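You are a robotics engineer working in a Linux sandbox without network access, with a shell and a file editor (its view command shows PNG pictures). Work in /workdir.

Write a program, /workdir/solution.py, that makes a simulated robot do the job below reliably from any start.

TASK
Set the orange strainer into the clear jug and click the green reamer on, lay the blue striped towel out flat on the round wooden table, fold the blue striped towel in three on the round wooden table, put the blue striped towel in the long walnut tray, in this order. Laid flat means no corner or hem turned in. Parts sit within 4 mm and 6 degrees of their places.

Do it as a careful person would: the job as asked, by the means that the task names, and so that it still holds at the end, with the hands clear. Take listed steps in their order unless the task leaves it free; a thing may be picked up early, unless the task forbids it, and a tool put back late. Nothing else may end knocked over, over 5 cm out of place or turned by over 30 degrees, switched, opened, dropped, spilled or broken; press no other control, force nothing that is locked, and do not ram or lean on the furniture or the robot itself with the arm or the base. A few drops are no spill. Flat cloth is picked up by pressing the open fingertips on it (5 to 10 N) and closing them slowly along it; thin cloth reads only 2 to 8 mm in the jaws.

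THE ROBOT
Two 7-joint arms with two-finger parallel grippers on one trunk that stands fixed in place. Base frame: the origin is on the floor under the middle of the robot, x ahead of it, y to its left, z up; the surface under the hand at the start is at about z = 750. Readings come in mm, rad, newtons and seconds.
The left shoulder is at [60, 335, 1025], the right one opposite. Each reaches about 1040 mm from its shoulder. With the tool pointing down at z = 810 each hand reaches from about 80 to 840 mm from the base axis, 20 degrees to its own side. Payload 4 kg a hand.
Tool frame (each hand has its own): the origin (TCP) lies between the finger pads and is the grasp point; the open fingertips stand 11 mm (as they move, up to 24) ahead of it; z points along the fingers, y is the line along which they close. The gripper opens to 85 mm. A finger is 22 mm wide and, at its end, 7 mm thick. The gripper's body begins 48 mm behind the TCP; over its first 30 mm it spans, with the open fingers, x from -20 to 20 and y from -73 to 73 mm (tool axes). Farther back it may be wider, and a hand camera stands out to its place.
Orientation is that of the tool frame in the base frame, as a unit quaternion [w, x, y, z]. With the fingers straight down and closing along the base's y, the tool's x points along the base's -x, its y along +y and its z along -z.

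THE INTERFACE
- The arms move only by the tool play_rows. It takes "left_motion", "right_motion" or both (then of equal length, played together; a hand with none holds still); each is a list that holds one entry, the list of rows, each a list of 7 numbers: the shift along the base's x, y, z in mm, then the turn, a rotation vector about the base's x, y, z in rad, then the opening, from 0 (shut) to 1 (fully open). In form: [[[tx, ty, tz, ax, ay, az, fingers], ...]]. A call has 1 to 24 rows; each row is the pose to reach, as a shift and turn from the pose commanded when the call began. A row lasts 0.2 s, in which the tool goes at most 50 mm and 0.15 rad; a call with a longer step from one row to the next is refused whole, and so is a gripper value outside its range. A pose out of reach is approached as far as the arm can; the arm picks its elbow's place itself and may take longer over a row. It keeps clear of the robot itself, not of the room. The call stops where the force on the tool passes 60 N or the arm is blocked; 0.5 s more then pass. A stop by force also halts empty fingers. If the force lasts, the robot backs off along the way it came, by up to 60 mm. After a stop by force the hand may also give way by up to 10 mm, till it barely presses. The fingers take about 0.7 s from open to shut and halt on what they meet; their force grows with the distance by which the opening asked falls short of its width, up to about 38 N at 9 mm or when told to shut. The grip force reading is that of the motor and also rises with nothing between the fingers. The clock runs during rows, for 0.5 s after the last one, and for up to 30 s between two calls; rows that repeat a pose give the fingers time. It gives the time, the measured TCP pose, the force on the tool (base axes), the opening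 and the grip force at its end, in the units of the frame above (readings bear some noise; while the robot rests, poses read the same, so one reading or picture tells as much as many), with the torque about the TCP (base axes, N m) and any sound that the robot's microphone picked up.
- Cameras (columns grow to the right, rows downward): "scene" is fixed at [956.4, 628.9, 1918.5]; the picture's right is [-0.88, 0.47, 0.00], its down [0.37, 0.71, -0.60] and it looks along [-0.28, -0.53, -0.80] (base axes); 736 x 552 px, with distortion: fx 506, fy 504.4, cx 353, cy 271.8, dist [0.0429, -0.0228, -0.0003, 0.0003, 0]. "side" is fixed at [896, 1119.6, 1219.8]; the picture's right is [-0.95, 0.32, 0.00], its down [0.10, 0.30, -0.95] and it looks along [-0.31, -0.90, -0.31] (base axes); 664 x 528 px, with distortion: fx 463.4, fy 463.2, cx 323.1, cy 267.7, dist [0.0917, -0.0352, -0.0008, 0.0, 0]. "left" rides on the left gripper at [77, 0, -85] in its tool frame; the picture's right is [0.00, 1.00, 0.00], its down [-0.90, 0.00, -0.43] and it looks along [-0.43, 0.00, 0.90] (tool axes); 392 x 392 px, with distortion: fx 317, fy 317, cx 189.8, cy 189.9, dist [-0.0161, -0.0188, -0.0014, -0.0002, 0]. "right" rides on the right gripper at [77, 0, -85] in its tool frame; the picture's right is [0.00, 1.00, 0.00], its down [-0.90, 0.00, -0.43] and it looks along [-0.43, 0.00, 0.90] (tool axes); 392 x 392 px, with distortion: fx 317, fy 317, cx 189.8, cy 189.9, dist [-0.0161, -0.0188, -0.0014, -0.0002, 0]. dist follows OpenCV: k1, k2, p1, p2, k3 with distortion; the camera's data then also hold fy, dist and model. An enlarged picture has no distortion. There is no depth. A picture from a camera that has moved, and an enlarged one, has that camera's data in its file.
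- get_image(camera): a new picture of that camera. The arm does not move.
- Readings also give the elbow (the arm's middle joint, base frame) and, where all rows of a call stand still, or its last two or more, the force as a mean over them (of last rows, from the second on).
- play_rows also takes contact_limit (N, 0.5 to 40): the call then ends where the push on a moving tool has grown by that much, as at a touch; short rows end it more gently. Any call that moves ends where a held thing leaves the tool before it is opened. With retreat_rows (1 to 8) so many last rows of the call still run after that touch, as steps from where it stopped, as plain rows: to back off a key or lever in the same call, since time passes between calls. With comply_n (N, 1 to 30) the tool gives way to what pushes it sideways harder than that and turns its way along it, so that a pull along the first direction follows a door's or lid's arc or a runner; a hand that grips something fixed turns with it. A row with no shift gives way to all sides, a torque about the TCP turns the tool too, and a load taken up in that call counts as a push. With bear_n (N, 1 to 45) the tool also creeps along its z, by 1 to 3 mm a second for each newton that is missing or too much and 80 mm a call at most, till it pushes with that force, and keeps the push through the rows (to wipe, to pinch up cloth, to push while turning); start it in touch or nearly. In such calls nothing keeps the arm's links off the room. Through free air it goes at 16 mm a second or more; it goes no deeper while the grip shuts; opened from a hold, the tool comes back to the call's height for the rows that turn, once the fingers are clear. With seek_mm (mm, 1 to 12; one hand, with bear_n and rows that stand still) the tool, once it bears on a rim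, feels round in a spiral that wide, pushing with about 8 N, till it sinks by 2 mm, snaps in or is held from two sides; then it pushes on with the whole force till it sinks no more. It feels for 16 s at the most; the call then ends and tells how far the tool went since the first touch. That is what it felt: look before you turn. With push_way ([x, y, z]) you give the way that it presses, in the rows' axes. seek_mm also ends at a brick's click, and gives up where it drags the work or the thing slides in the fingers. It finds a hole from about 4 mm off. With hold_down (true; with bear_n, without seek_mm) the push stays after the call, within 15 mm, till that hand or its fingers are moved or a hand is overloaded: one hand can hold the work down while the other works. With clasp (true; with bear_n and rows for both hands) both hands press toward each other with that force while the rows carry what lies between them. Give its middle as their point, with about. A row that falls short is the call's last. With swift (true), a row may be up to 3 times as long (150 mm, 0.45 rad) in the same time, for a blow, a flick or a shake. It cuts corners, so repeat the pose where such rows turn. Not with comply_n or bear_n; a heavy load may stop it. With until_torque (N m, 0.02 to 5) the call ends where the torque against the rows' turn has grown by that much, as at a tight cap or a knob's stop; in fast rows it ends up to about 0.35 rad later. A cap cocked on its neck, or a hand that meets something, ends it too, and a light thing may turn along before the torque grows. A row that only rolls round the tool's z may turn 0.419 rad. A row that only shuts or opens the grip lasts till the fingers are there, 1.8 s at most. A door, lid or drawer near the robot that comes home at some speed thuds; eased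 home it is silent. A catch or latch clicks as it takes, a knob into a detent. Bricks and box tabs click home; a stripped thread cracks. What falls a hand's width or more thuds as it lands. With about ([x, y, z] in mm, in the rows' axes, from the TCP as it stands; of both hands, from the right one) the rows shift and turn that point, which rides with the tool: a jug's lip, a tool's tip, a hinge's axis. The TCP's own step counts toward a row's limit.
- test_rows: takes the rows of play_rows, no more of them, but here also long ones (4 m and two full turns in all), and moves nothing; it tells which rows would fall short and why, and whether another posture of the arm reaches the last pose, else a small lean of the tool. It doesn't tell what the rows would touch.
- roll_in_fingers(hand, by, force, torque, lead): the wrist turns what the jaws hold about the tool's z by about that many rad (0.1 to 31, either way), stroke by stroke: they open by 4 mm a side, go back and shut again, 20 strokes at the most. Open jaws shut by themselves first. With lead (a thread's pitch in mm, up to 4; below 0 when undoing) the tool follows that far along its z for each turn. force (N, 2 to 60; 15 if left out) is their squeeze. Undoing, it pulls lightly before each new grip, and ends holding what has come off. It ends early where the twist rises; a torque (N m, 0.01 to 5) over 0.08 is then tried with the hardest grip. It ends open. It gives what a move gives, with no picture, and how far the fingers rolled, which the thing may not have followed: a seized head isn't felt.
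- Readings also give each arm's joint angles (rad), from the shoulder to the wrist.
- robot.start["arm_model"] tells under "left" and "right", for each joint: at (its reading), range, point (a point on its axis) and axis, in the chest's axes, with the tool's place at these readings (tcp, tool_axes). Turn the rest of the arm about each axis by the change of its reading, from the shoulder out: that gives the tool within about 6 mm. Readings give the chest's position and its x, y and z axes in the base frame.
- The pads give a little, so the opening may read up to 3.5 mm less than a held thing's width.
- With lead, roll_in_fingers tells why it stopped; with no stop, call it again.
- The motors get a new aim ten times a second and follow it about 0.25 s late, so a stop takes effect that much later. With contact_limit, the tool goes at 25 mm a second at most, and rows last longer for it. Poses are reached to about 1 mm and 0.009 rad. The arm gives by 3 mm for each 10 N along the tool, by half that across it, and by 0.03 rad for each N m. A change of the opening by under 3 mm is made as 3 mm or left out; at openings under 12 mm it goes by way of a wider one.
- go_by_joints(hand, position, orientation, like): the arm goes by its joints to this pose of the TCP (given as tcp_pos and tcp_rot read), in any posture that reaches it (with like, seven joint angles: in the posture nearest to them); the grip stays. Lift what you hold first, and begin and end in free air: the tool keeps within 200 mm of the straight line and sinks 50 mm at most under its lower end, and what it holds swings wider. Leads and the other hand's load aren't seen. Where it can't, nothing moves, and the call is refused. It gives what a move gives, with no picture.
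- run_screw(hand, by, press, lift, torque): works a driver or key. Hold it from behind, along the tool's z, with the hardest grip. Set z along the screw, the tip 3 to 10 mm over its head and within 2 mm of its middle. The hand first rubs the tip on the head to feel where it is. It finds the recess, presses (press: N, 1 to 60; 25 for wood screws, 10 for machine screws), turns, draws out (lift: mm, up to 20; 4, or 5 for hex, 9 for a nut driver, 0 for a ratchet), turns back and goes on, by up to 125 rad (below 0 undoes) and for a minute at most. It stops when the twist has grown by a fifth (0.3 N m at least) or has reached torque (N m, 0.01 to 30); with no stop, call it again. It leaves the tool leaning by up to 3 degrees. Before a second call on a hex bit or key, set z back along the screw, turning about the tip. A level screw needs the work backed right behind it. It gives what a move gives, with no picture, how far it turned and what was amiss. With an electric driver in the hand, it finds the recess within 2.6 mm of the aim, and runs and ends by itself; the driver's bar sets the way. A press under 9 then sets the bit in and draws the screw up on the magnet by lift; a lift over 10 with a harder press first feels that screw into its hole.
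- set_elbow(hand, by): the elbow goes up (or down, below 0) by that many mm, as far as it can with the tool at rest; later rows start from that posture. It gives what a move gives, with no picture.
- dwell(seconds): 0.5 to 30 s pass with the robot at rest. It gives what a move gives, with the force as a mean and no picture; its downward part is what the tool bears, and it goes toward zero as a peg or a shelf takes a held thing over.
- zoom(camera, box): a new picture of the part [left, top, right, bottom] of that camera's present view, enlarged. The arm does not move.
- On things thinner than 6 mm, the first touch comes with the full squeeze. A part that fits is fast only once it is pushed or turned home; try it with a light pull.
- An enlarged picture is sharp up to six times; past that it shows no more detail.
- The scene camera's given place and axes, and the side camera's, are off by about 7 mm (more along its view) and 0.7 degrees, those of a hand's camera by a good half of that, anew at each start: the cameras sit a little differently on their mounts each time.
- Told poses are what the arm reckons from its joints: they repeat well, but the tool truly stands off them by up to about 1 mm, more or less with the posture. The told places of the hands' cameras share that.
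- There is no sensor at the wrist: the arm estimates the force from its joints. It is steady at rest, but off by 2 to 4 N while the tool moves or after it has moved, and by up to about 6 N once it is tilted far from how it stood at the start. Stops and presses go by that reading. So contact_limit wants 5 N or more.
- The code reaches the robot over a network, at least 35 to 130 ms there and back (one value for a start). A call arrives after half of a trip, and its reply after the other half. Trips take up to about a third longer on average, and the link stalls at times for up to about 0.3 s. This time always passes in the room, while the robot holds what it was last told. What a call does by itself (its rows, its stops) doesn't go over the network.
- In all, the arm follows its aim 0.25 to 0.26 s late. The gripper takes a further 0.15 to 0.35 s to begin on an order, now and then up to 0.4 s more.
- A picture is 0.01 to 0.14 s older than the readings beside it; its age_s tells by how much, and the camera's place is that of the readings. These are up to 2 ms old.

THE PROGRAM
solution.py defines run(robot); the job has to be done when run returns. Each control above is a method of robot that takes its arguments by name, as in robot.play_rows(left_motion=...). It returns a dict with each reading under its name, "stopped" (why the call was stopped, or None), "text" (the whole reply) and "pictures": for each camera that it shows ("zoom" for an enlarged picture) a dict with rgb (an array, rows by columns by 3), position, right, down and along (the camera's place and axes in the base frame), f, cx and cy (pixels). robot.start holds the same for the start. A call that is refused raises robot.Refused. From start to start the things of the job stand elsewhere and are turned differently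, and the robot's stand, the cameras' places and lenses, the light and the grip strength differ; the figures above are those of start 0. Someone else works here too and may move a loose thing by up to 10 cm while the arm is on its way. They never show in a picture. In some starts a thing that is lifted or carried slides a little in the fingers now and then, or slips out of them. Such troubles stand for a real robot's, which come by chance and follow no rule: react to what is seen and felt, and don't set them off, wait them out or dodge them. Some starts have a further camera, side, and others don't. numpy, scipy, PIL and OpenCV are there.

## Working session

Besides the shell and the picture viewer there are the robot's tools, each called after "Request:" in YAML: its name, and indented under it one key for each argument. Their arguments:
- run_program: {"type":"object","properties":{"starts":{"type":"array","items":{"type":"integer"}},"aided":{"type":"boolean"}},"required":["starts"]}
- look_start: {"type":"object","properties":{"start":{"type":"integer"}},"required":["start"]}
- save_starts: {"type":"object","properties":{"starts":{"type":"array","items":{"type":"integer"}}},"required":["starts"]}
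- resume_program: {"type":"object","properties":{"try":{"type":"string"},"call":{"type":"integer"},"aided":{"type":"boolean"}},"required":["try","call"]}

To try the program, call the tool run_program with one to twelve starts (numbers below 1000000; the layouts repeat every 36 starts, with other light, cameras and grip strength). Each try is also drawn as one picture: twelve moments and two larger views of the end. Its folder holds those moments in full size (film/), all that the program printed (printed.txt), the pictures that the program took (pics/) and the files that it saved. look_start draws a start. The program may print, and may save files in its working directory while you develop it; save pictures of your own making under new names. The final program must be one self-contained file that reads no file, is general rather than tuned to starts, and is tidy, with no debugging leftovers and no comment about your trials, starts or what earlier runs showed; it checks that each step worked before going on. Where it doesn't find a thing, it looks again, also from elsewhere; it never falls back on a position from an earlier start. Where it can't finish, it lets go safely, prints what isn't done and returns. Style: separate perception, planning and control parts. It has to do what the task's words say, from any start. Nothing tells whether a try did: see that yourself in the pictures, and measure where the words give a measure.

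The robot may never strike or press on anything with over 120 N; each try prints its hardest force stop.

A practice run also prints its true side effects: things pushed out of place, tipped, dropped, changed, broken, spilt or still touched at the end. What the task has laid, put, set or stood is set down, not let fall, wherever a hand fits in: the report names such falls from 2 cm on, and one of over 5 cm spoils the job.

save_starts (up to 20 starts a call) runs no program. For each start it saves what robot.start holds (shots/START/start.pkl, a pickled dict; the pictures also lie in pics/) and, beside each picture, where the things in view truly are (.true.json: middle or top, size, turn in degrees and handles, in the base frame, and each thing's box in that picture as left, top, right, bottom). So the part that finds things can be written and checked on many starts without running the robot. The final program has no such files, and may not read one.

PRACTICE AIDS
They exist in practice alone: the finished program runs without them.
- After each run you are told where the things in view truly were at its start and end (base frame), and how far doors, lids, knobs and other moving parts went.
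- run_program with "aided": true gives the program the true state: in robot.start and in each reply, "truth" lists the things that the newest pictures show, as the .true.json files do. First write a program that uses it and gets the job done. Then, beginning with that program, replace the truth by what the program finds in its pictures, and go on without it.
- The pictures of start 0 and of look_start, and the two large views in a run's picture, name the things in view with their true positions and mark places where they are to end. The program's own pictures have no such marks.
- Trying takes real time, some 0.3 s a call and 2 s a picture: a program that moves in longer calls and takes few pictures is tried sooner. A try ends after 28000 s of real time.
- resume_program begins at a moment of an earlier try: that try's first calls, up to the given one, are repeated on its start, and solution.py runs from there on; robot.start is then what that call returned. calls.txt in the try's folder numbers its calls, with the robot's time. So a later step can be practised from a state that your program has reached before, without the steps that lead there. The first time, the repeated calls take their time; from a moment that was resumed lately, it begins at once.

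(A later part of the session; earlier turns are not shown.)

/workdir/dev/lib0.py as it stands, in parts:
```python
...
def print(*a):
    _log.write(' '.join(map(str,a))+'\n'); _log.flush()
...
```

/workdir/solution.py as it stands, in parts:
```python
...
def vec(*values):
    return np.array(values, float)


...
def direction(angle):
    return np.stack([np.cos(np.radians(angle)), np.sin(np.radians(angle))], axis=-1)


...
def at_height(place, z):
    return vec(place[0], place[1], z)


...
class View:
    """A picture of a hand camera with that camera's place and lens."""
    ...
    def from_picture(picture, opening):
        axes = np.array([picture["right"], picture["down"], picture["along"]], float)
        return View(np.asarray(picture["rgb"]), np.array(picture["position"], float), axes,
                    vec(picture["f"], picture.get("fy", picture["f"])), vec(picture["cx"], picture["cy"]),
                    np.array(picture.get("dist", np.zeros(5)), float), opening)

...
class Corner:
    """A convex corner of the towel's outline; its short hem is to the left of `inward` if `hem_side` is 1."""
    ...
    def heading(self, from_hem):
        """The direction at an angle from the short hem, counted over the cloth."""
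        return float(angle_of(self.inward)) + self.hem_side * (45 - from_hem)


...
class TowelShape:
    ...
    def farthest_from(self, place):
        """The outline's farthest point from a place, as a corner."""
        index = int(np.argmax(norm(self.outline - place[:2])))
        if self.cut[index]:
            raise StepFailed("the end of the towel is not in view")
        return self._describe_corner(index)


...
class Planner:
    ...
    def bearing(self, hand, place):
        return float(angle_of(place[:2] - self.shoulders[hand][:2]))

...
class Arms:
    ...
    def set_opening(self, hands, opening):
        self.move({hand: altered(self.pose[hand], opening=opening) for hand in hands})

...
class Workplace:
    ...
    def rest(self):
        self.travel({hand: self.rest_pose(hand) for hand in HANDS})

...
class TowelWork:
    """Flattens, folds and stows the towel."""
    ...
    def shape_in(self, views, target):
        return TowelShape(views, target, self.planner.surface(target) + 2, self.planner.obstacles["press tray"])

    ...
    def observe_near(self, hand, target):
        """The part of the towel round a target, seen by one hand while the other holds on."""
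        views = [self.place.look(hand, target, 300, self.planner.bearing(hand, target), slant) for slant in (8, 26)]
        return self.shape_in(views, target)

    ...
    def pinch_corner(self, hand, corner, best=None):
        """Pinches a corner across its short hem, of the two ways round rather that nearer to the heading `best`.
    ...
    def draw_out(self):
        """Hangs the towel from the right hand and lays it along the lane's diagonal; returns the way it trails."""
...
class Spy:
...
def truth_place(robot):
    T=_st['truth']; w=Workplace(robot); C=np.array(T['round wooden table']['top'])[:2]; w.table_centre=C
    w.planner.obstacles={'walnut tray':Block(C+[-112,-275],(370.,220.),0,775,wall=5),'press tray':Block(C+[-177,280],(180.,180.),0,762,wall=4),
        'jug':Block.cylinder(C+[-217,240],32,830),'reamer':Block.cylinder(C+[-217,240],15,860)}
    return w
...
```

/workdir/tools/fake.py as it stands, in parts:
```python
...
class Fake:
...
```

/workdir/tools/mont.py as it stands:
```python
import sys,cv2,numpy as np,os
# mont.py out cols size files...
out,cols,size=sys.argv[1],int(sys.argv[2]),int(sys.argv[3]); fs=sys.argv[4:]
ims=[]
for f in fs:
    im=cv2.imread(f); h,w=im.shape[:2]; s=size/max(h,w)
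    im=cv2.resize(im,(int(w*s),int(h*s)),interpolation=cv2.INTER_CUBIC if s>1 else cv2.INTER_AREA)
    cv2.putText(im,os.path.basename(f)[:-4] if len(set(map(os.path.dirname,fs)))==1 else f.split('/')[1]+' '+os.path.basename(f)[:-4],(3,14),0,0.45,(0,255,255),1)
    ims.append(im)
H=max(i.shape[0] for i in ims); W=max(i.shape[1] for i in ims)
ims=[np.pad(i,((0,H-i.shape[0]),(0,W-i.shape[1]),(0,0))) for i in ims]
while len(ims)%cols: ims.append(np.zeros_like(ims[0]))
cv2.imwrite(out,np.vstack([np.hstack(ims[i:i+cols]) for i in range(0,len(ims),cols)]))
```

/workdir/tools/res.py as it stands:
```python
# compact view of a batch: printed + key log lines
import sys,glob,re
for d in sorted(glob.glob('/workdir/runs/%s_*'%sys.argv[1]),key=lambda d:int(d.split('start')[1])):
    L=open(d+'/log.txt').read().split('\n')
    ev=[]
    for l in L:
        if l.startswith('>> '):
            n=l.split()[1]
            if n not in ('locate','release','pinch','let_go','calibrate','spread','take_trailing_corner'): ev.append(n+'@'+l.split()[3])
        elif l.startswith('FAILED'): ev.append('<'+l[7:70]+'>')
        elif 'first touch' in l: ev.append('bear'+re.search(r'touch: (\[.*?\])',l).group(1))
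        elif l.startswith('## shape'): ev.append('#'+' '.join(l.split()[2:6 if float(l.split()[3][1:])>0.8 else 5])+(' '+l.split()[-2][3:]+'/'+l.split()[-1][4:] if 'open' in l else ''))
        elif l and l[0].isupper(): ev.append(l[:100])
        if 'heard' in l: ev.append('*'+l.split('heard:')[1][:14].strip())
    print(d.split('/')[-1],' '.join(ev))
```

Request:
run_program:
  starts: [0,1,12,13,2,24,3,4]
  aided: true

```text
start 0: the program ran to its end; ended at 290 s after 117 calls; force stops 0; side effects: none; picture: runs/042_start0/film.png
truly, at the start (base frame, mm): press jug middle [566.0, -41.0, 784.0], turned -90.0 degrees; press strainer middle [651.0, -41.0, 767.0], turned -90.0 degrees; reamer middle [606.0, 44.0, 776.0], turned -90.0 degrees; blue striped towel middle [536.0, -268.0, 770.0], its own corners [[426.0, -225.0, 756.0], [435.0, -333.0, 753.0], [564.0, -295.0, 780.0], [633.0, -205.0, 751.0]], 24% lying open; round wooden table top [783.0, -281.0, 750.0], turned -90.0 degrees; long walnut tray inside top [671.0, -556.0, 755.0], turned -90.0 degrees; press tray middle [606.0, -1.0, 756.0], turned -90.0 degrees
truly, at the end (base frame, mm): press jug middle [566.0, -41.0, 784.0], turned -90.0 degrees; press strainer middle [651.0, -41.0, 767.0], turned -90.0 degrees; reamer middle [606.0, 44.0, 776.0], turned -90.0 degrees; blue striped towel middle [628.0, -258.0, 752.0], its own corners [[755.0, -418.0, 759.0], [831.0, -176.0, 753.0], [428.0, -93.0, 751.0], [403.0, -383.0, 751.0]], 89% lying open; round wooden table top [783.0, -281.0, 750.0], turned -90.0 degrees; long walnut tray inside top [671.0, -556.0, 755.0], turned -90.0 degrees

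start 1: the program ran to its end; ended at 316 s after 121 calls; force stops 0; side effects: none; picture: runs/042_start1/film.png
truly, at the start (base frame, mm): press jug middle [516.0, 59.0, 784.0], turned -90.0 degrees; press strainer middle [601.0, 59.0, 767.0], turned -90.0 degrees; reamer middle [556.0, 144.0, 776.0], turned -90.0 degrees; blue striped towel middle [486.0, -168.0, 770.0], its own corners [[376.0, -125.0, 756.0], [385.0, -233.0, 753.0], [514.0, -195.0, 780.0], [583.0, -105.0, 751.0]], 24% lying open; round wooden table top [733.0, -181.0, 750.0], turned -90.0 degrees; long walnut tray inside top [621.0, -456.0, 755.0], turned -90.0 degrees; press tray middle [556.0, 99.0, 756.0], turned -90.0 degrees; long walnut tray middle [621.0, -456.0, 762.0], turned -90.0 degrees
truly, at the end (base frame, mm): press jug middle [516.0, 59.0, 784.0], turned -90.0 degrees; press strainer middle [601.0, 59.0, 767.0], turned -90.0 degrees; reamer middle [556.0, 144.0, 776.0], turned -90.0 degrees; blue striped towel middle [563.0, -213.0, 759.0], its own corners [[630.0, -264.0, 763.0], [791.0, -292.0, 751.0], [519.0, -118.0, 751.0], [354.0, -108.0, 752.0]], 60% lying open; round wooden table top [733.0, -181.0, 750.0], turned -90.0 degrees; long walnut tray inside top [621.0, -456.0, 755.0], turned -90.0 degrees

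start 12: the program ran to its end; ended at 289 s after 109 calls; force stops 0; side effects: none; picture: runs/042_start12/film.png
truly, at the start (base frame, mm): press jug middle [616.0, -141.0, 784.0], turned -90.0 degrees; press strainer middle [701.0, -141.0, 767.0], turned -90.0 degrees; reamer middle [656.0, -56.0, 776.0], turned -90.0 degrees; blue striped towel middle [586.0, -368.0, 770.0], its own corners [[476.0, -325.0, 756.0], [485.0, -433.0, 753.0], [614.0, -395.0, 780.0], [683.0, -305.0, 751.0]], 24% lying open; round wooden table top [833.0, -381.0, 750.0], turned -90.0 degrees; long walnut tray inside top [721.0, -656.0, 755.0], turned -90.0 degrees; press tray middle [656.0, -101.0, 756.0], turned -90.0 degrees
truly, at the end (base frame, mm): press jug middle [616.0, -141.0, 784.0], turned -90.0 degrees; press strainer middle [701.0, -141.0, 767.0], turned -90.0 degrees; reamer middle [656.0, -56.0, 776.0], turned -90.0 degrees; blue striped towel middle [673.0, -355.0, 752.0], its own corners [[877.0, -500.0, 757.0], [888.0, -226.0, 751.0], [456.0, -209.0, 751.0], [453.0, -499.0, 755.0]], 96% lying open; round wooden table top [833.0, -381.0, 750.0], turned -90.0 degrees; long walnut tray inside top [721.0, -656.0, 755.0], turned -90.0 degrees; checked napkin middle [348.0, 536.0, 619.0], its own corners [[449.0, 600.0, 601.0], [445.0, 515.0, 601.0], [367.0, 398.0, 601.0], [273.0, 579.0, 605.0]], 29% lying open

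start 13: the program ran to its end; ended at 264 s after 108 calls; force stops 0; side effects: cloth tray was pushed out of place; picture: runs/042_start13/film.png
truly, at the start (base frame, mm): press jug middle [666.0, 9.0, 784.0], turned -90.0 degrees; press strainer middle [751.0, 9.0, 767.0], turned -90.0 degrees; reamer middle [706.0, 94.0, 776.0], turned -90.0 degrees; blue striped towel middle [636.0, -218.0, 770.0], its own corners [[526.0, -175.0, 756.0], [535.0, -283.0, 753.0], [664.0, -245.0, 780.0], [733.0, -155.0, 751.0]], 24% lying open; round wooden table top [883.0, -231.0, 750.0], turned -90.0 degrees; long walnut tray inside top [771.0, -506.0, 755.0], turned -90.0 degrees
truly, at the end (base frame, mm): press jug middle [666.0, 9.0, 784.0], turned -90.0 degrees; press strainer middle [751.0, 9.0, 767.0], turned -90.0 degrees; reamer middle [706.0, 94.0, 776.0], turned -90.0 degrees; blue striped towel middle [641.0, -251.0, 753.0], its own corners [[827.0, -380.0, 787.0], [838.0, -121.0, 751.0], [510.0, -94.0, 765.0], [451.0, -338.0, 755.0]], 85% lying open; round wooden table top [883.0, -231.0, 750.0], turned -90.0 degrees; long walnut tray inside top [848.0, -506.0, 755.0], turned -50.0 degrees

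start 2: the program ran to its end; ended at 295 s after 112 calls; force stops 0; side effects: none; picture: runs/042_start2/film.png
truly, at the start (base frame, mm): press jug middle [616.0, -41.0, 784.0], turned -90.0 degrees; press strainer middle [701.0, -41.0, 767.0], turned -90.0 degrees; reamer middle [656.0, 44.0, 776.0], turned -90.0 degrees; blue striped towel middle [586.0, -268.0, 770.0], its own corners [[476.0, -225.0, 756.0], [485.0, -333.0, 753.0], [614.0, -295.0, 780.0], [683.0, -205.0, 751.0]], 24% lying open; round wooden table top [833.0, -281.0, 750.0], turned -90.0 degrees; long walnut tray inside top [721.0, -556.0, 755.0], turned -90.0 degrees; press tray middle [656.0, -1.0, 756.0], turned -90.0 degrees
truly, at the end (base frame, mm): press jug middle [616.0, -41.0, 784.0], turned -90.0 degrees; press strainer middle [701.0, -41.0, 767.0], turned -90.0 degrees; reamer middle [656.0, 44.0, 776.0], turned -90.0 degrees; blue striped towel middle [668.0, -266.0, 751.0], its own corners [[882.0, -394.0, 751.0], [872.0, -111.0, 753.0], [450.0, -126.0, 752.0], [452.0, -413.0, 757.0]], 98% lying open; round wooden table top [833.0, -281.0, 750.0], turned -90.0 degrees; long walnut tray inside top [721.0, -556.0, 755.0], turned -90.0 degrees

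start 24: the program ran to its end; ended at 267 s after 104 calls; force stops 0; side effects: none; picture: runs/042_start24/film.png
truly, at the start (base frame, mm): press jug middle [666.0, 59.0, 784.0], turned -90.0 degrees; press strainer middle [751.0, 59.0, 767.0], turned -90.0 degrees; reamer middle [706.0, 144.0, 776.0], turned -90.0 degrees; blue striped towel middle [636.0, -168.0, 770.0], its own corners [[526.0, -125.0, 756.0], [535.0, -233.0, 753.0], [664.0, -195.0, 780.0], [733.0, -105.0, 751.0]], 24% lying open; round wooden table top [883.0, -181.0, 750.0], turned -90.0 degrees; long walnut tray inside top [771.0, -456.0, 755.0], turned -90.0 degrees; press tray middle [706.0, 99.0, 756.0], turned -90.0 degrees
truly, at the end (base frame, mm): press jug middle [666.0, 59.0, 784.0], turned -90.0 degrees; press strainer middle [751.0, 59.0, 767.0], turned -90.0 degrees; reamer middle [706.0, 144.0, 776.0], turned -90.0 degrees; blue striped towel middle [671.0, -162.0, 751.0], its own corners [[893.0, -305.0, 751.0], [876.0, -30.0, 775.0], [452.0, -20.0, 751.0], [451.0, -309.0, 751.0]], 98% lying open; round wooden table top [883.0, -181.0, 750.0], turned -90.0 degrees; long walnut tray inside top [771.0, -456.0, 755.0], turned -90.0 degrees

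start 3: the program ran to its end; ended at 278 s after 106 calls; force stops 0; side effects: none; picture: runs/042_start3/film.png
truly, at the start (base frame, mm): press jug middle [616.0, -91.0, 784.0], turned -90.0 degrees; press strainer middle [701.0, -91.0, 767.0], turned -90.0 degrees; reamer middle [656.0, -6.0, 776.0], turned -90.0 degrees; blue striped towel middle [586.0, -318.0, 770.0], its own corners [[476.0, -275.0, 756.0], [485.0, -383.0, 753.0], [614.0, -345.0, 780.0], [683.0, -255.0, 751.0]], 24% lying open; round wooden table top [833.0, -331.0, 750.0], turned -90.0 degrees; long walnut tray inside top [721.0, -606.0, 755.0], turned -90.0 degrees; press tray middle [656.0, -51.0, 756.0], turned -90.0 degrees
truly, at the end (base frame, mm): press jug middle [616.0, -91.0, 784.0], turned -90.0 degrees; press strainer middle [701.0, -91.0, 767.0], turned -90.0 degrees; reamer middle [656.0, -6.0, 776.0], turned -90.0 degrees; blue striped towel middle [674.0, -289.0, 752.0], its own corners [[882.0, -446.0, 759.0], [877.0, -174.0, 751.0], [477.0, -123.0, 758.0], [442.0, -413.0, 757.0]], 96% lying open; round wooden table top [833.0, -331.0, 750.0], turned -90.0 degrees; long walnut tray inside top [721.0, -606.0, 755.0], turned -90.0 degrees; checked napkin middle [348.0, 586.0, 619.0], its own corners [[449.0, 650.0, 601.0], [445.0, 565.0, 601.0], [367.0, 448.0, 601.0], [273.0, 629.0, 605.0]], 29% lying open

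start 4: the program ran to its end; ended at 266 s after 113 calls; force stops 0; side effects: cloth tray was pushed out of place; picture: runs/042_start4/film.png
truly, at the start (base frame, mm): press jug middle [666.0, 9.0, 784.0], turned -90.0 degrees; press strainer middle [751.0, 9.0, 767.0], turned -90.0 degrees; reamer middle [706.0, 94.0, 776.0], turned -90.0 degrees; blue striped towel middle [636.0, -218.0, 770.0], its own corners [[526.0, -175.0, 756.0], [535.0, -283.0, 753.0], [664.0, -245.0, 780.0], [733.0, -155.0, 751.0]], 24% lying open; round wooden table top [883.0, -231.0, 750.0], turned -90.0 degrees; long walnut tray inside top [771.0, -506.0, 755.0], turned -90.0 degrees; press tray middle [706.0, 49.0, 756.0], turned -90.0 degrees
truly, at the end (base frame, mm): press jug middle [666.0, 9.0, 784.0], turned -90.0 degrees; press strainer middle [751.0, 9.0, 767.0], turned -90.0 degrees; reamer middle [706.0, 94.0, 776.0], turned -90.0 degrees; blue striped towel middle [614.0, -198.0, 763.0], its own corners [[781.0, -230.0, 806.0], [641.0, -258.0, 756.0], [461.0, -178.0, 751.0], [597.0, -239.0, 751.0]], 31% lying open; round wooden table top [883.0, -231.0, 750.0], turned -90.0 degrees; long walnut tray inside top [946.0, -308.0, 756.0], turned -82.0 degrees
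```

```bash
cd /workdir; python3 tools/res.py 042 | sed 's/ #/\n   #/g' | cut -c1-150
```

```text
042_start0 Variant 40 20
   #1 A0.231 242x196 817/0.24 draw_out@12
   #2 A0.251 280x167 795/0.38 lay_doubled@26 find_other_end@32
   #3 A0.191 215x192 790/0.59 lay_outward@42
   #4 A0.961 455x298 q442x290/10 763/0.97 pull_straight@52
   #5 A0.970 457x298 q443x291/7 758/0.99
   #6 A0.974 457x298 q445x292/8 758/0.99 lay_inward@75
   #7 A0.970 450x301 q439x294/25 766/0.98 pull_straight@86
   #8 A0.977 451x301 q440x296/7 759/0.99 lay_outward@103
   #9 A0.879 416x303 q393x296/14 768/0.89
   #10 A0.875 414x303 q392x296/12 768/0.89
042_start1 Variant 55 8
   #1 A0.227 236x195 817/0.24 draw_out@14
   #2 A0.347 332x200 792/0.52 <an arm fell short of its path> put_down_what_is_held@24
   #3 A0.518 446x201 792/0.53 draw_out@41
   #4 A0.422 344x226 793/0.58 <an arm fell short of its path> put_down_what_is_held@52
   #5 A0.585 482x214 791/0.59 draw_out@70
   #6 A0.391 350x209 786/0.55 <an arm fell short of its path> put_down_what_is_held@81
   #7 A0.548 454x208 781/0.56 draw_out@99
   #8 A0.426 341x227 792/0.58 <an arm fell short of its path> put_down_what_is_held@110
   #9 A0.584 481x219 791/0.60
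042_start2 Variant 55 8
   #1 A0.226 236x198 817/0.24 draw_out@11
   #2 A0.291 293x175 789/0.42 lay_doubled@26 find_other_end@32
   #3 A0.196 221x185 792/0.57 lay_outward@43
   #4 A0.970 450x299 q443x291/9 764/0.98 pull_straight@55
   #5 A0.978 455x298 q446x293/6 760/0.98 FLAT lay_inward@72
   #6 A0.934 436x303 q418x295/12 774/0.95 pull_straight@83
   #7 A0.985 452x300 q447x297/10 761/0.99 FLAT lay_outward@100
   #8 A0.971 448x303 q442x297/13 765/0.98
042_start3 Variant 25 18
   #1 A0.223 235x195 817/0.24 draw_out@13
   #2 A0.311 312x172 792/0.44 lay_doubled@28 find_other_end@34
   #3 A0.202 222x187 792/0.61 lay_outward@44
   #4 A0.956 449x299 q440x291/7 763/0.99 pull_straight@55
   #5 A0.960 450x298 q440x291/4 761/0.98 lay_inward@69
   #6 A0.954 444x297 q437x291/12 761/0.97 pull_straight@79
   #7 A0.960 447x297 q441x290/9 764/0.98 lay_outward@95
   #8 A0.927 443x302 q413x294/9 768/0.96
042_start4 Variant 40 10
   #1 A0.230 235x196 817/0.24 draw_out@12
   #2 A0.228 255x159 789/0.34 lay_doubled@26 find_other_end@32
   #3 A0.087 192x95 792/0.46 <the other end of the short hem was not found> put_down_what_is_held@36
   #4 A0.432 396x221 789/0.48
   #5 A0.453 430x219 789/0.48 draw_out@56
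   #6 A0.250 263x173 791/0.40 lay_doubled@71 find_other_end@77
   #7 A0.043 81x118 795/0.46 <the other end of the short hem was not found> put_down_what_is_held@81
   #8 A0.418 395x196 794/0.47
   #9 A0.465 436x198 794/0.47 draw_out@101 <what was held has slipped> put_down_what_is_held@102
   #10 A0.294 380x152 806/0.31
042_start12 Variant 40 10
   #1 A0.224 236x196 817/0.24 draw_out@14
   #2 A0.287 279x187 787/0.42 lay_doubled@28 find_other_end@34
   #3 A0.223 226x197 788/0.61 lay_outward@44
   #4 A0.912 439x293 q413x287/14 780/0.91 pull_straight@55
   #5 A0.963 451x298 q443x290/7 764/0.98 lay_inward@70
   #6 A0.894 415x303 q408x295/12 779/0.91 pull_straight@81
   #7 A0.984 451x299 q447x295/7 761/1.00 FLAT lay_outward@98
   #8 A0.954 445x298 q422x296/19 771/0.96
042_start13 Variant 25 18
   #1 A0.208 238x198 817/0.24 draw_out@12
   #2 A0.343 282x214 793/0.47 lay_doubled@26 find_other_end@32
   #3 A0.196 221x188 792/0.61 lay_outward@42
   #4 A0.972 455x300 q441x294/31 767/0.96 pull_straight@53
   #5 A0.978 457x300 q444x294/30 762/0.97 lay_inward@69
   #6 A0.861 405x306 q395x294/20 779/0.85
   #7 A0.853 405x308 q395x286/21 779/0.85
   #8 A0.865 404x307 q395x294/19 779/0.85 <what was held has slipped> put_down_what_is_held@92
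   #9 A0.864 404x306 q395x299/26 787/0.85
   #10 A0.859 403x306 q398x298/30 787/0.85
   #11 A0.864 404x306 q395x298/22 787/0.85
042_start24 Variant 40 20
   #1 A0.226 237x193 817/0.24 draw_out@11
   #2 A0.211 237x185 801/0.36 lay_doubled@24 find_other_end@30
   #3 A0.073 208x80 790/0.46 <the other end of the short hem was not found> put_down_what_is_held@34
   #4 A0.412 396x228 785/0.48
   #5 A0.451 465x227 785/0.48 lay_outward@53
   #6 A0.934 448x300 q416x284/8 787/0.93 pull_straight@64
   #7 A0.971 457x298 q446x295/17 776/0.97
   #8 A0.974 456x298 q446x295/17 776/0.97 lay_inward@85
   #9 A0.968 447x303 q440x294/15 776/0.98 pull_straight@96
   #10 A0.987 453x301 q448x296/17 775/0.98
```

```bash
cd /workdir && python3 tools/mont.py view/m.png 7 300 runs/042_start13/shape{02,03,04,05,06,08,09}.jpg runs/042_start4/shape{02,03,05,06,07,09,10}.jpg runs/042_start24/shape{02,03,05,06,07,09,10}.jpg runs/042_start0/shape{04,05,07,08,09}.jpg runs/042_start1/shape{02,03}.jpg; grep -B2 -A3 'short by' runs/042_start1/log.txt | head -8 | cut -c1-330
```

```text
     22   63.7 elbow left 85 -> s8 
     23   68.7 n18 | l [390.1 -31.3 944.3] F[-1.7  0.  -1.4] w71.2 g0 s-23
     24   71.5 n18 | l [399.9 -67.5 943.3] F[ 0.1 -2.7  0.3] w56.4 g0 s-104 left hand out of reach, approached as far as the arm can: row 8 (row 8: joint 6, 7 at its end (1 is at the shoulder); short by 9.0 mm and 0.105 rad)
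      J [  84.   77.  116.   81.  100. -117. -175.] [ 2. 65.  4. 44. -9. 66. 29.] [ 117.   -77.2 1115.2] [ 440.9 -324.9 1204. ]
!! pinch: StepFailed('an arm fell short of its path')
FAILED an arm fell short of its path
--
>> pinch call 50 t137
```

View /workdir/view/m.png

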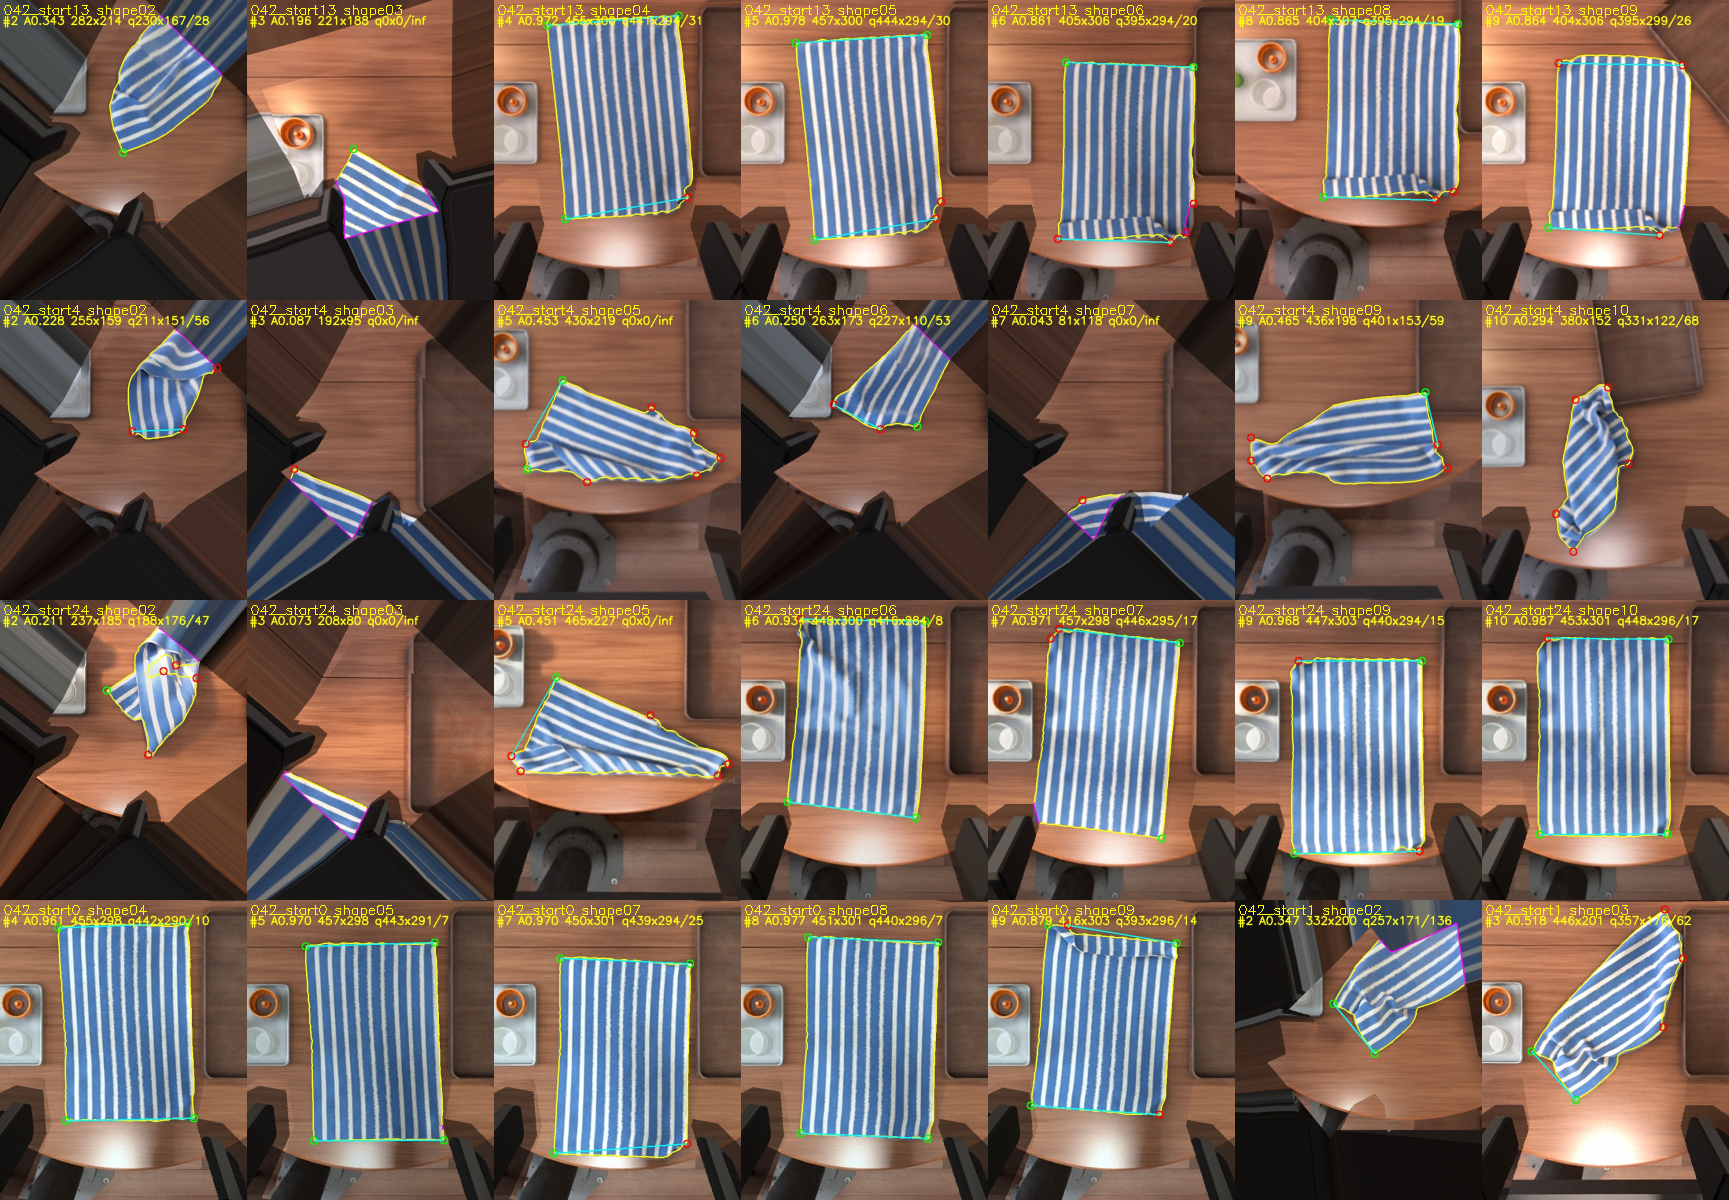

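```bash
cd /workdir && sed -n '/## shape 8 /,/## shape 9 /p' runs/042_start13/log.txt | cut -c1-210 | head -24;  sed -n '/## shape 9 /,/## shape 10 /p' runs/042_start4/log.txt | cut -c1-210 | head -22; sed -n '/## shape 2 /,/FAILED/p' runs/042_start1/log.txt | cut -c1-250
```

```text
## shape 8 A0.865 404x307 q395x294/19 h[291, 264] cut 0 [([439, -355], 1, 0), ([458, -397], 1, 0), ([839, -408], -1, 1), ([849, -118], 1, 1), ([446, -101], -1, 1)] T[[828, -396, 777], [842, -119, 751], [485, -1
>> pinch call 86 t222
     87  227.4 n14 | l [695.4  28.8 968. ] F[-2.2  0.3  0.6] w56.7 g0 s15 | r [ 676.2 -328.  1036. ] F[0.6 0.  1.7] w59.1 g0 s20
     88  230.8 n13 | l [ 821.9 -123.4  802.5] F[-3.4 -0.1  0.5] w46.4 g0 s42 | r [ 810.4 -398.1  803.9] F[ 1.6 -0.8  1.7] w46.4 g0 s4
     89  233.2 n9 | l [ 821.8 -123.4  773.6] F[-4.5 -0.3  5.1] w46.7 g0 s44 | r [ 812.5 -399.3  778.9] F[-0.5 -2.  11.9] w46.7 g1 s3
     90  234.7 n1 | l [ 821.3 -124.5  775.3] F[-4.6 -1.5  5.9] w13.2 g1 s44 | r [ 814.1 -398.8  781.6] F[ 1.7 -0.9 11.8] w18.4 g16 s3
     91  235.6 n1 | l [ 821.2 -124.5  775.3] F[-3.8 -1.9  4.5] w12.7 g0 s44 | r [ 813.8 -398.5  781.7] F[2.4 0.4 9.2] w18.1 g22 s3
     92  237.6 n1 | l [ 819.6 -127.3  775.4] F[-3.8 -1.7  2.4] w3.2 g8 s44 | r [ 812.5 -393.6  782. ] F[ 1.9 -1.7  2.4] w5.9 g30 s2 stopped in row 1 (right hand): the held thing left the tool; the commanded pos
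      J [ 11.  83. -42.  35.   5.  32.  54.] [-15.  64.   4.  61. -52.  45.  91.] [ 470.9  257.1 1078.1] [ 423.9 -434.  1208. ]
!! pinch: Slipped('what was held has slipped')
FAILED what was held has slipped
>> put_down_what_is_held call 92 t238
>> let_go call 92 t238
     93  238.4 n1 | l [ 820.  -126.6  778.9] F[-3.6 -2.   0.4] w2.7 g8 s44 | r [ 812.5 -393.5  782. ] F[ 1.4 -1.3  2.8] w5.9 g30 s2
     94  240.8 n5 | l [ 820.8 -126.2  779.3] F[-3.9  0.1  0.5] w62.4 g0 s44 | r [ 812.9 -394.1  781.5] F[ 0.9 -1.4  2.5] w62.1 g0 s3
     95  242.2 n3 | l [ 808.  -102.   827.4] F[-1.8  1.   0.6] w62.4 g0 s42 | r [ 796.5 -407.7  834.8] F[ 1.1 -0.9  2.6] w62.1 g0 s3
     96  244.4 elbow left 31 -> s20 
     97  250.6 n24 | l [ 387.6  426.3 1027.9] F[-1.8  0.  -1. ] w85.3 g0 s-3 | r [ 614.9 -221.  1199.8] F[-0.4 -0.3  1.5] w84.0 g0 s19
     99  252.9 n6 | r [ 432.2 -221.8 1173.4] F[ 2.2 -1.1  3.1] w84.0 g0 s-8
## shape 9 A0.864 404x306 q395x299/26 h[284, 260] cut 55 [([453, -343], -1, 0), ([840, -395], -1, 0), ([845, -115], 1, 0), ([471, -91], -1, 1)] T[[827, -380, 787], [838, -121, 751], [510, -94, 765], [451, -338,
## shape 9 A0.465 436x198 q401x153/59 h[125] cut 0 [([462, -466], -1, 0), ([516, -444], -1, 0), ([635, -416], 1, 1), ([532, -20], -1, 0), ([480, -21], -1, 0), ([440, -58], 1, 0)] T[[629, -413, 792], [471, -448,
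>> pinch call 95 t229
     96  233.9 n16 | r [ 616.7 -401.5  807.9] F[ 1.3 -0.2  1.4] w46.7 g0 s-2
     97  236.3 n9 | r [ 616.9 -400.8  777.7] F[-0.2 -0.4  7.1] w46.7 g0 s-2
     98  237.5 n1 | r [ 618.8 -400.7  780.6] F[ 1.  -0.5  8.6] w13.3 g2 s-2
     99  238.3 n1 | r [ 618.7 -400.6  780.7] F[ 2.7 -1.6  3.9] w13.3 g2 s-2
    100  239.7 n1 | r [ 617.  -402.1  780.5] F[ 0.7 -0.2  5. ] w6.1 g42 s-2
    101  241.1 n3 | r [ 616.2 -400.4  802.4] F[ 0.7  0.  -4.4] w6.1 g41 s-2
>> draw_out call 101 t241
    102  243.2 n22 | r [ 587.1 -348.   888.3] F[ 1.1  0.2 -4.7] w6.1 g42 s-3 stopped in row 4 (right hand): the held thing left the tool; the commanded pose is now the measured one
      J [-15.   6.   2. 103.  -0.  70.  17.] [-4. 38. -3. 83.  2. 59.  9.] [ 102.   347.  1442.8] [ 316.1 -354.  1358.1]
!! draw_out: Slipped('what was held has slipped')
FAILED what was held has slipped
>> put_down_what_is_held call 102 t243
    103  244.3 n1 | l [ 389.8  426.8 1029.2] F[-1.   1.  -0.2] w62.3 g0 s0
    104  246.2 n3 | l [ 389.8  426.8 1029.2] F[-1.   0.9 -0.1] w85.3 g0 s-0
    105  250.6 n16 | r [ 515.3 -220.9 1237.5] F[ 2.2  2.1 -2.5] w6.1 g41 s-4
    106  255.1 n16 | r [ 776.1 -220.5  804.6] F[-0.1  0.3 -2.9] w6.1 g42 s-5
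>> let_go call 106 t255
    107  256.1 n2 | r [ 777.1 -220.2  788.7] F[ 2.4 -0.8  3.6] w6.1 g41 s-5
    108  259.7 n5 | r [ 776.9 -220.5  785.9] F[2.2 0.  0.6] w62.1 g0 s-5
    109  260.9 n3 | r [ 772.4 -221.   840.2] F[0.3 0.1 0.4] w62.1 g0 s-5
## shape 2 A0.347 332x200 q257x171/136 h[151] cut 344 [([496, -11], -1, 1), ([383, -105], 1, 1)] T[[509, -107, 751], [383, -107, 755], [665, -220, 751], [756, -303, 765]] top792 open0.52
>> pinch call 21 t59
     22   63.7 elbow left 85 -> s8 
     23   68.7 n18 | l [390.1 -31.3 944.3] F[-1.7  0.  -1.4] w71.2 g0 s-23
     24   71.5 n18 | l [399.9 -67.5 943.3] F[ 0.1 -2.7  0.3] w56.4 g0 s-104 left hand out of reach, approached as far as the arm can: row 8 (row 8: joint 6, 7 at its end (1 is at the shoulder); short by 9.0 mm and 0.105 rad)
      J [  84.   77.  116.   81.  100. -117. -175.] [ 2. 65.  4. 44. -9. 66. 29.] [ 117.   -77.2 1115.2] [ 440.9 -324.9 1204. ]
!! pinch: StepFailed('an arm fell short of its path')
FAILED an arm fell short of its path
```

```bash
cd /workdir && cat > /tmp/f2.py <<'E'
import sys,os; os.chdir('/tmp'); 
exec(open('/workdir/tools/fake.py').read().split("if __name__")[0])
exec(open('/workdir/solution.py').read())
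f=Fake(1); robot=Spy(f); w=truth_place(robot); tw=TowelWork(w)
print(f.start['arm_model']['left'].keys(), np.degrees(f.start['arm_model']['left']['range']))
w.rest(); tw.pinch_corner('right',Corner(w.table_centre+[-140,95],direction(-135),1,True,0)); tw.draw_out()
for a in (-10,0,10,20):
    tw.observe_near('left',vec(400,-80,750))
    tw.pinch_corner('left',Corner(vec(383,-105),direction(a),1,True,0)); print(a,tw.arms.pose['left'],tw.planner.bearing('left',vec(400,-105)))
    tw.arms.set_opening(['left'],85)
E
python3 /tmp/f2.py; cat runs/042_start1/calls.txt | sed -n 20,26p | cut -c1-200
```

```text
dict_keys(['at', 'range', 'point', 'axis', 'slides', 'tcp', 'tool_axes']) [[-175.  175.]
 [-126.  126.]
 [-175.  175.]
 [   2.  145.]
 [-175.  175.]
 [-117.  117.]
 [-175.  175.]]
-10 [ 410.9 -109.9  757.8   33.7    0.     0.     0. ] -51.87799113625464
0 [ 411.3 -105.   757.8   44.     0.     0.     0. ] -51.87799113625464
10 [ 410.9 -100.1  757.8   54.3    0.     0.     0. ] -51.87799113625464
20 [409.6 -95.3 757.8  64.5   0.    0.    0. ] -51.87799113625464
20 59.4 s play_rows
21 59.5 s get_image
22 63.7 s set_elbow
23 68.7 s play_rows
24 71.5 s play_rows
25 72.6 s play_rows
26 73.5 s set_elbow
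```

```bash
cd /workdir && sed -n '/draw_out call 14/,/## shape 2 /p' runs/042_start1/log.txt | cut -c1-200; ls runs/042_start1/pics | grep left.png | head -4; cat > /tmp/f3.py <<'E'
import sys,os,glob; os.chdir('/tmp'); 
exec(open('/workdir/tools/fake.py').read().split("if __name__")[0])
exec(open('/workdir/solution.py').read())
def load(f,opening=85):
    f=f.replace('.png','').replace('.json','')
    p=json.load(open(f+'.json')); p['rgb']=cv2.imread(f+'.png')[...,::-1].copy()
    return View.from_picture(p,opening)
f=Fake(1); robot=Spy(f); w=truth_place(robot); tw=TowelWork(w)
w.rest(); tw.pinch_corner('right',Corner(w.table_centre+[-140,95],direction(-135),1,True,0)); tr=tw.draw_out()
fs=sorted(glob.glob('/workdir/runs/042_start1/pics/*left.png'))[1:3]
held=tw.arms.pose['right'][:2]; tgt=at_height(held+tr*440,750)
tw.observe_near('left',tgt); print(tw.arms.pose['left'])
S=tw.shape_in([load(x) for x in fs],tgt); c=S.farthest_from(held); print(c,c.heading(0))
tw.pinch_corner('left',c); print(tw.arms.pose['left'])
E
python3 /tmp/f3.py
```

```text
>> draw_out call 14 t37
     15   42.2 n21 | r [ 307.1  -27.1 1338.6] F[0.3 2.  0.6] w3.1 g38 s-2
     16   45.9 n12 | r [ 306.9  -26.9 1338.3] F[ 1.2 -0.4  2.5] w3.1 g38 s-2
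     17   51.7 n24 | r [ 766.6 -298.   793.7] F[0.5 0.8 2.6] w3.1 g38 s2
     18   56.2 n18 | l [353.1 -23.9 934.1] F[ 0.8  0.1 -4.7] w85.3 g0 s6
     20   59.4 n10 | l [372.4  37.4 910.2] F[-2.1 -2.3  0.4] w85.3 g0 s44
## shape 2 A0.347 332x200 q257x171/136 h[151] cut 344 [([496, -11], -1, 1), ([383, -105], 1, 1)] T[[509, -107, 751], [383, -107, 755], [665, -220, 751], [756, -303, 765]] top792 open0.52
000_left.png
027_left.png
030_left.png
067_left.png
[376.2  19.5 894.7 -80.1   8.5 -48.7  85. ]
Corner(place=array([ 383.3, -105.6]), inward=array([ 1. , -0.2]), hem_side=1, hemmed=True, index=937) 34.579959255669955
[ 411.2 -110.7  757.8   33.7    0.     0.     0. ]
```

```bash
cd /workdir && grep -n -B2 '## shape [45] ' runs/042_start13/log.txt | cut -c1-330; grep -B2 '## shape [45] ' runs/042_start2/log.txt | grep -o 'T\[.*'; grep  '## shape [45] ' runs/042_start{0,3,12}/log.txt | grep -o 'T\[.*';  sed -n '/>> pinch call 5 /,/find_other_end/p' runs/042_start13/log.txt | cut -c1-170
```

```text
59-     50  143.1 n12 | l [ 387.1  424.8 1028.7] F[-2.4 -0.2  0.6] w83.2 g0 s1 | r [ 614.6 -220.7 1199.9] F[ 0.3 -0.6  1.2] w83.2 g0 s4
60-     52  145.1 n6 | r [ 432.1 -221.  1173.3] F[-0.3 -0.6  1.3] w83.2 g0 s2
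61:## shape 4 A0.972 455x300 q441x294/31 h[300, 293] cut 0 [([539, -380], 1, 0), ([952, -359], -1, 1), ([930, -61], 1, 1), ([491, -102], -1, 1)] T[[947, -353, 751], [925, -65, 751], [492, -102, 751], [540, -378, 751]] top767 open0.96
--
68-     59  162.8 n17 | l [ 386.   424.7 1028.1] F[-0.6  0.4 -0.4] w84.8 g0 s1 | r [ 614.2 -220.4 1199.3] F[ 0.  -0.1  1.4] w84.8 g0 s6
69-     61  165.6 n6 | r [ 431.5 -220.8 1172.9] F[ 1.2 -1.3  3. ] w84.8 g0 s-1
70:## shape 5 A0.978 457x300 q444x294/30 h[298, 291] cut 0 [([491, -383], 1, 0), ([530, -394], 1, 0), ([909, -363], -1, 1), ([890, -65], 1, 1), ([444, -106], -1, 1)] T[[905, -356, 751], [885, -68, 751], [446, -107, 751], [495, -381, 751]] top762 open0.97
T[[884, -410, 751], [881, -118, 751], [446, -127, 751], [447, -413, 764]] top764 open0.98
T[[839, -412, 751], [842, -120, 751], [400, -127, 751], [398, -415, 757]] top760 open0.98
T[[831, -419, 759], [829, -130, 751], [393, -143, 751], [395, -431, 753]] top763 open0.97
T[[789, -419, 758], [786, -129, 751], [347, -144, 751], [349, -436, 751]] top758 open0.99
T[[882, -466, 751], [875, -172, 753], [443, -182, 751], [439, -473, 755]] top763 open0.99
T[[836, -471, 751], [836, -177, 752], [397, -183, 751], [392, -474, 754]] top761 open0.98
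T[[886, -503, 764], [863, -231, 751], [460, -230, 751], [454, -518, 751]] top780 open0.91
T[[839, -517, 764], [848, -229, 751], [412, -234, 751], [404, -522, 751]] top764 open0.98
>> pinch call 5 t17
      6   22.3 n14 | r [ 590.2 -181.7 1055.2] F[ 0.4 -0.6  0.5] w63.7 g0 s-8
      7   25.6 n13 | r [ 723.4 -145.9  802.7] F[ 0.8 -1.5  1.8] w45.6 g0 s-17
      8   28.0 n9 | r [ 723.4 -145.8  774.6] F[-1.9 -2.5  9. ] w46.4 g2 s-18
      9   30.5 n1 | r [ 724.1 -144.4  777.3] F[ 0.2 -0.3 13.4] w13.5 g5 s-18
     10   31.3 n1 | r [ 723.7 -144.7  777.5] F[ 2.  -0.1  7.3] w13.5 g4 s-18
     11   33.0 n1 | r [ 722.8 -144.8  777.3] F[ 1.2 -0.1  6.5] w11.1 g30 s-18
     12   34.3 n3 | r [ 722.3 -145.5  798.4] F[ 0.8 -1.4  0.5] w10.8 g29 s-18
>> draw_out call 12 t34
     13   39.9 n23 | r [ 452.7  -73.1 1337.4] F[ 0.8 -0.6  1.9] w10.0 g28 s-7
     14   43.8 n12 | r [ 453.2  -72.9 1337.8] F[ 0.5 -1.3  1.6] w2.7 g7 s-7
     15   49.7 n24 | r [ 906.5 -348.2  790.5] F[-0.3 -0.6  1.6] w2.7 g6 s-11
     16   54.0 n17 | l [498.8 -78.1 933.6] F[-2.2  1.   0.1] w85.3 g0 s16
     18   57.3 n6 | l [459.9 -41.1 907.2] F[-2.1 -0.5  1.3] w85.3 g0 s-23
## shape 2 A0.343 282x214 q230x167/28 h[] cut 199 [([535, -117], 1, 1)] T[[653, -187, 751], [533, -122, 755], [814, -255, 752], [951, -334, 767]] top793 open0.47
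>> pinch call 19 t57
     20   63.6 n13 | l [509.3 -86.7 943.9] F[-0.5  0.8 -0.1] w68.3 g0 s9
     21   66.9 n13 | l [ 561.6 -129.5  801.9] F[ 1.1 -0.5 -0.7] w45.1 g0 s4
     22   69.3 n9 | l [ 561.4 -130.   772.9] F[-0.2  1.3  5.5] w45.6 g1 s5
     23   70.7 n1 | l [ 562.8 -131.5  775.4] F[ 1.  -1.   5.9] w13.2 g1 s5
     24   71.5 n1 | l [ 562.4 -131.1  775.5] F[ 1.5 -0.8  4.2] w13.2 g1 s5
     25   77.2 n1 | l [ 562.3 -131.1  775.4] F[0.2 0.4 5.1] w4.3 g6 s4
     26   79.0 n3 | l [ 561.2 -129.1  795.6] F[-0.8  0.6  0.1] w2.4 g29 s4
>> lay_doubled call 26 t79
     27   83.1 n14 | l [ 769.7  -27.5 1080.3] F[-1.7 -0.3  2.6] w2.4 g30 s7 | r [ 772.7 -444.2 1081.4] F[0.7 1.  1.4] w2.7 g6 s-3
>> spread call 27 t83
     28   85.3 n8 | l [ 769.3    9.  1079.9] F[-2.  -3.1  1.4] w2.4 g30 s9 | r [ 773.7 -480.4 1081.4] F[0.6 2.8 2.6] w2.7 g7 s-3
     29   89.7 n16 | l [494.3   8.7 799.5] F[ 0.3 -2.8 -0.1] w2.4 g30 s7 | r [ 493.9 -480.   798.6] F[0.9 2.3 2.4] w2.7 g7 s-5
>> let_go call 29 t90
     30   90.7 n2 | r [ 493.  -480.3  782. ] F[0.7 1.4 4.7] w3.2 g7 s-6
     31   93.2 n5 | r [ 493.7 -481.   781.7] F[ 0.3 -0.9  1.9] w62.4 g0 s-6
     32   94.4 n3 | r [ 487.7 -483.9  840.8] F[1.7 0.1 0.4] w62.4 g0 s-4
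>> find_other_end call 32 t94
```

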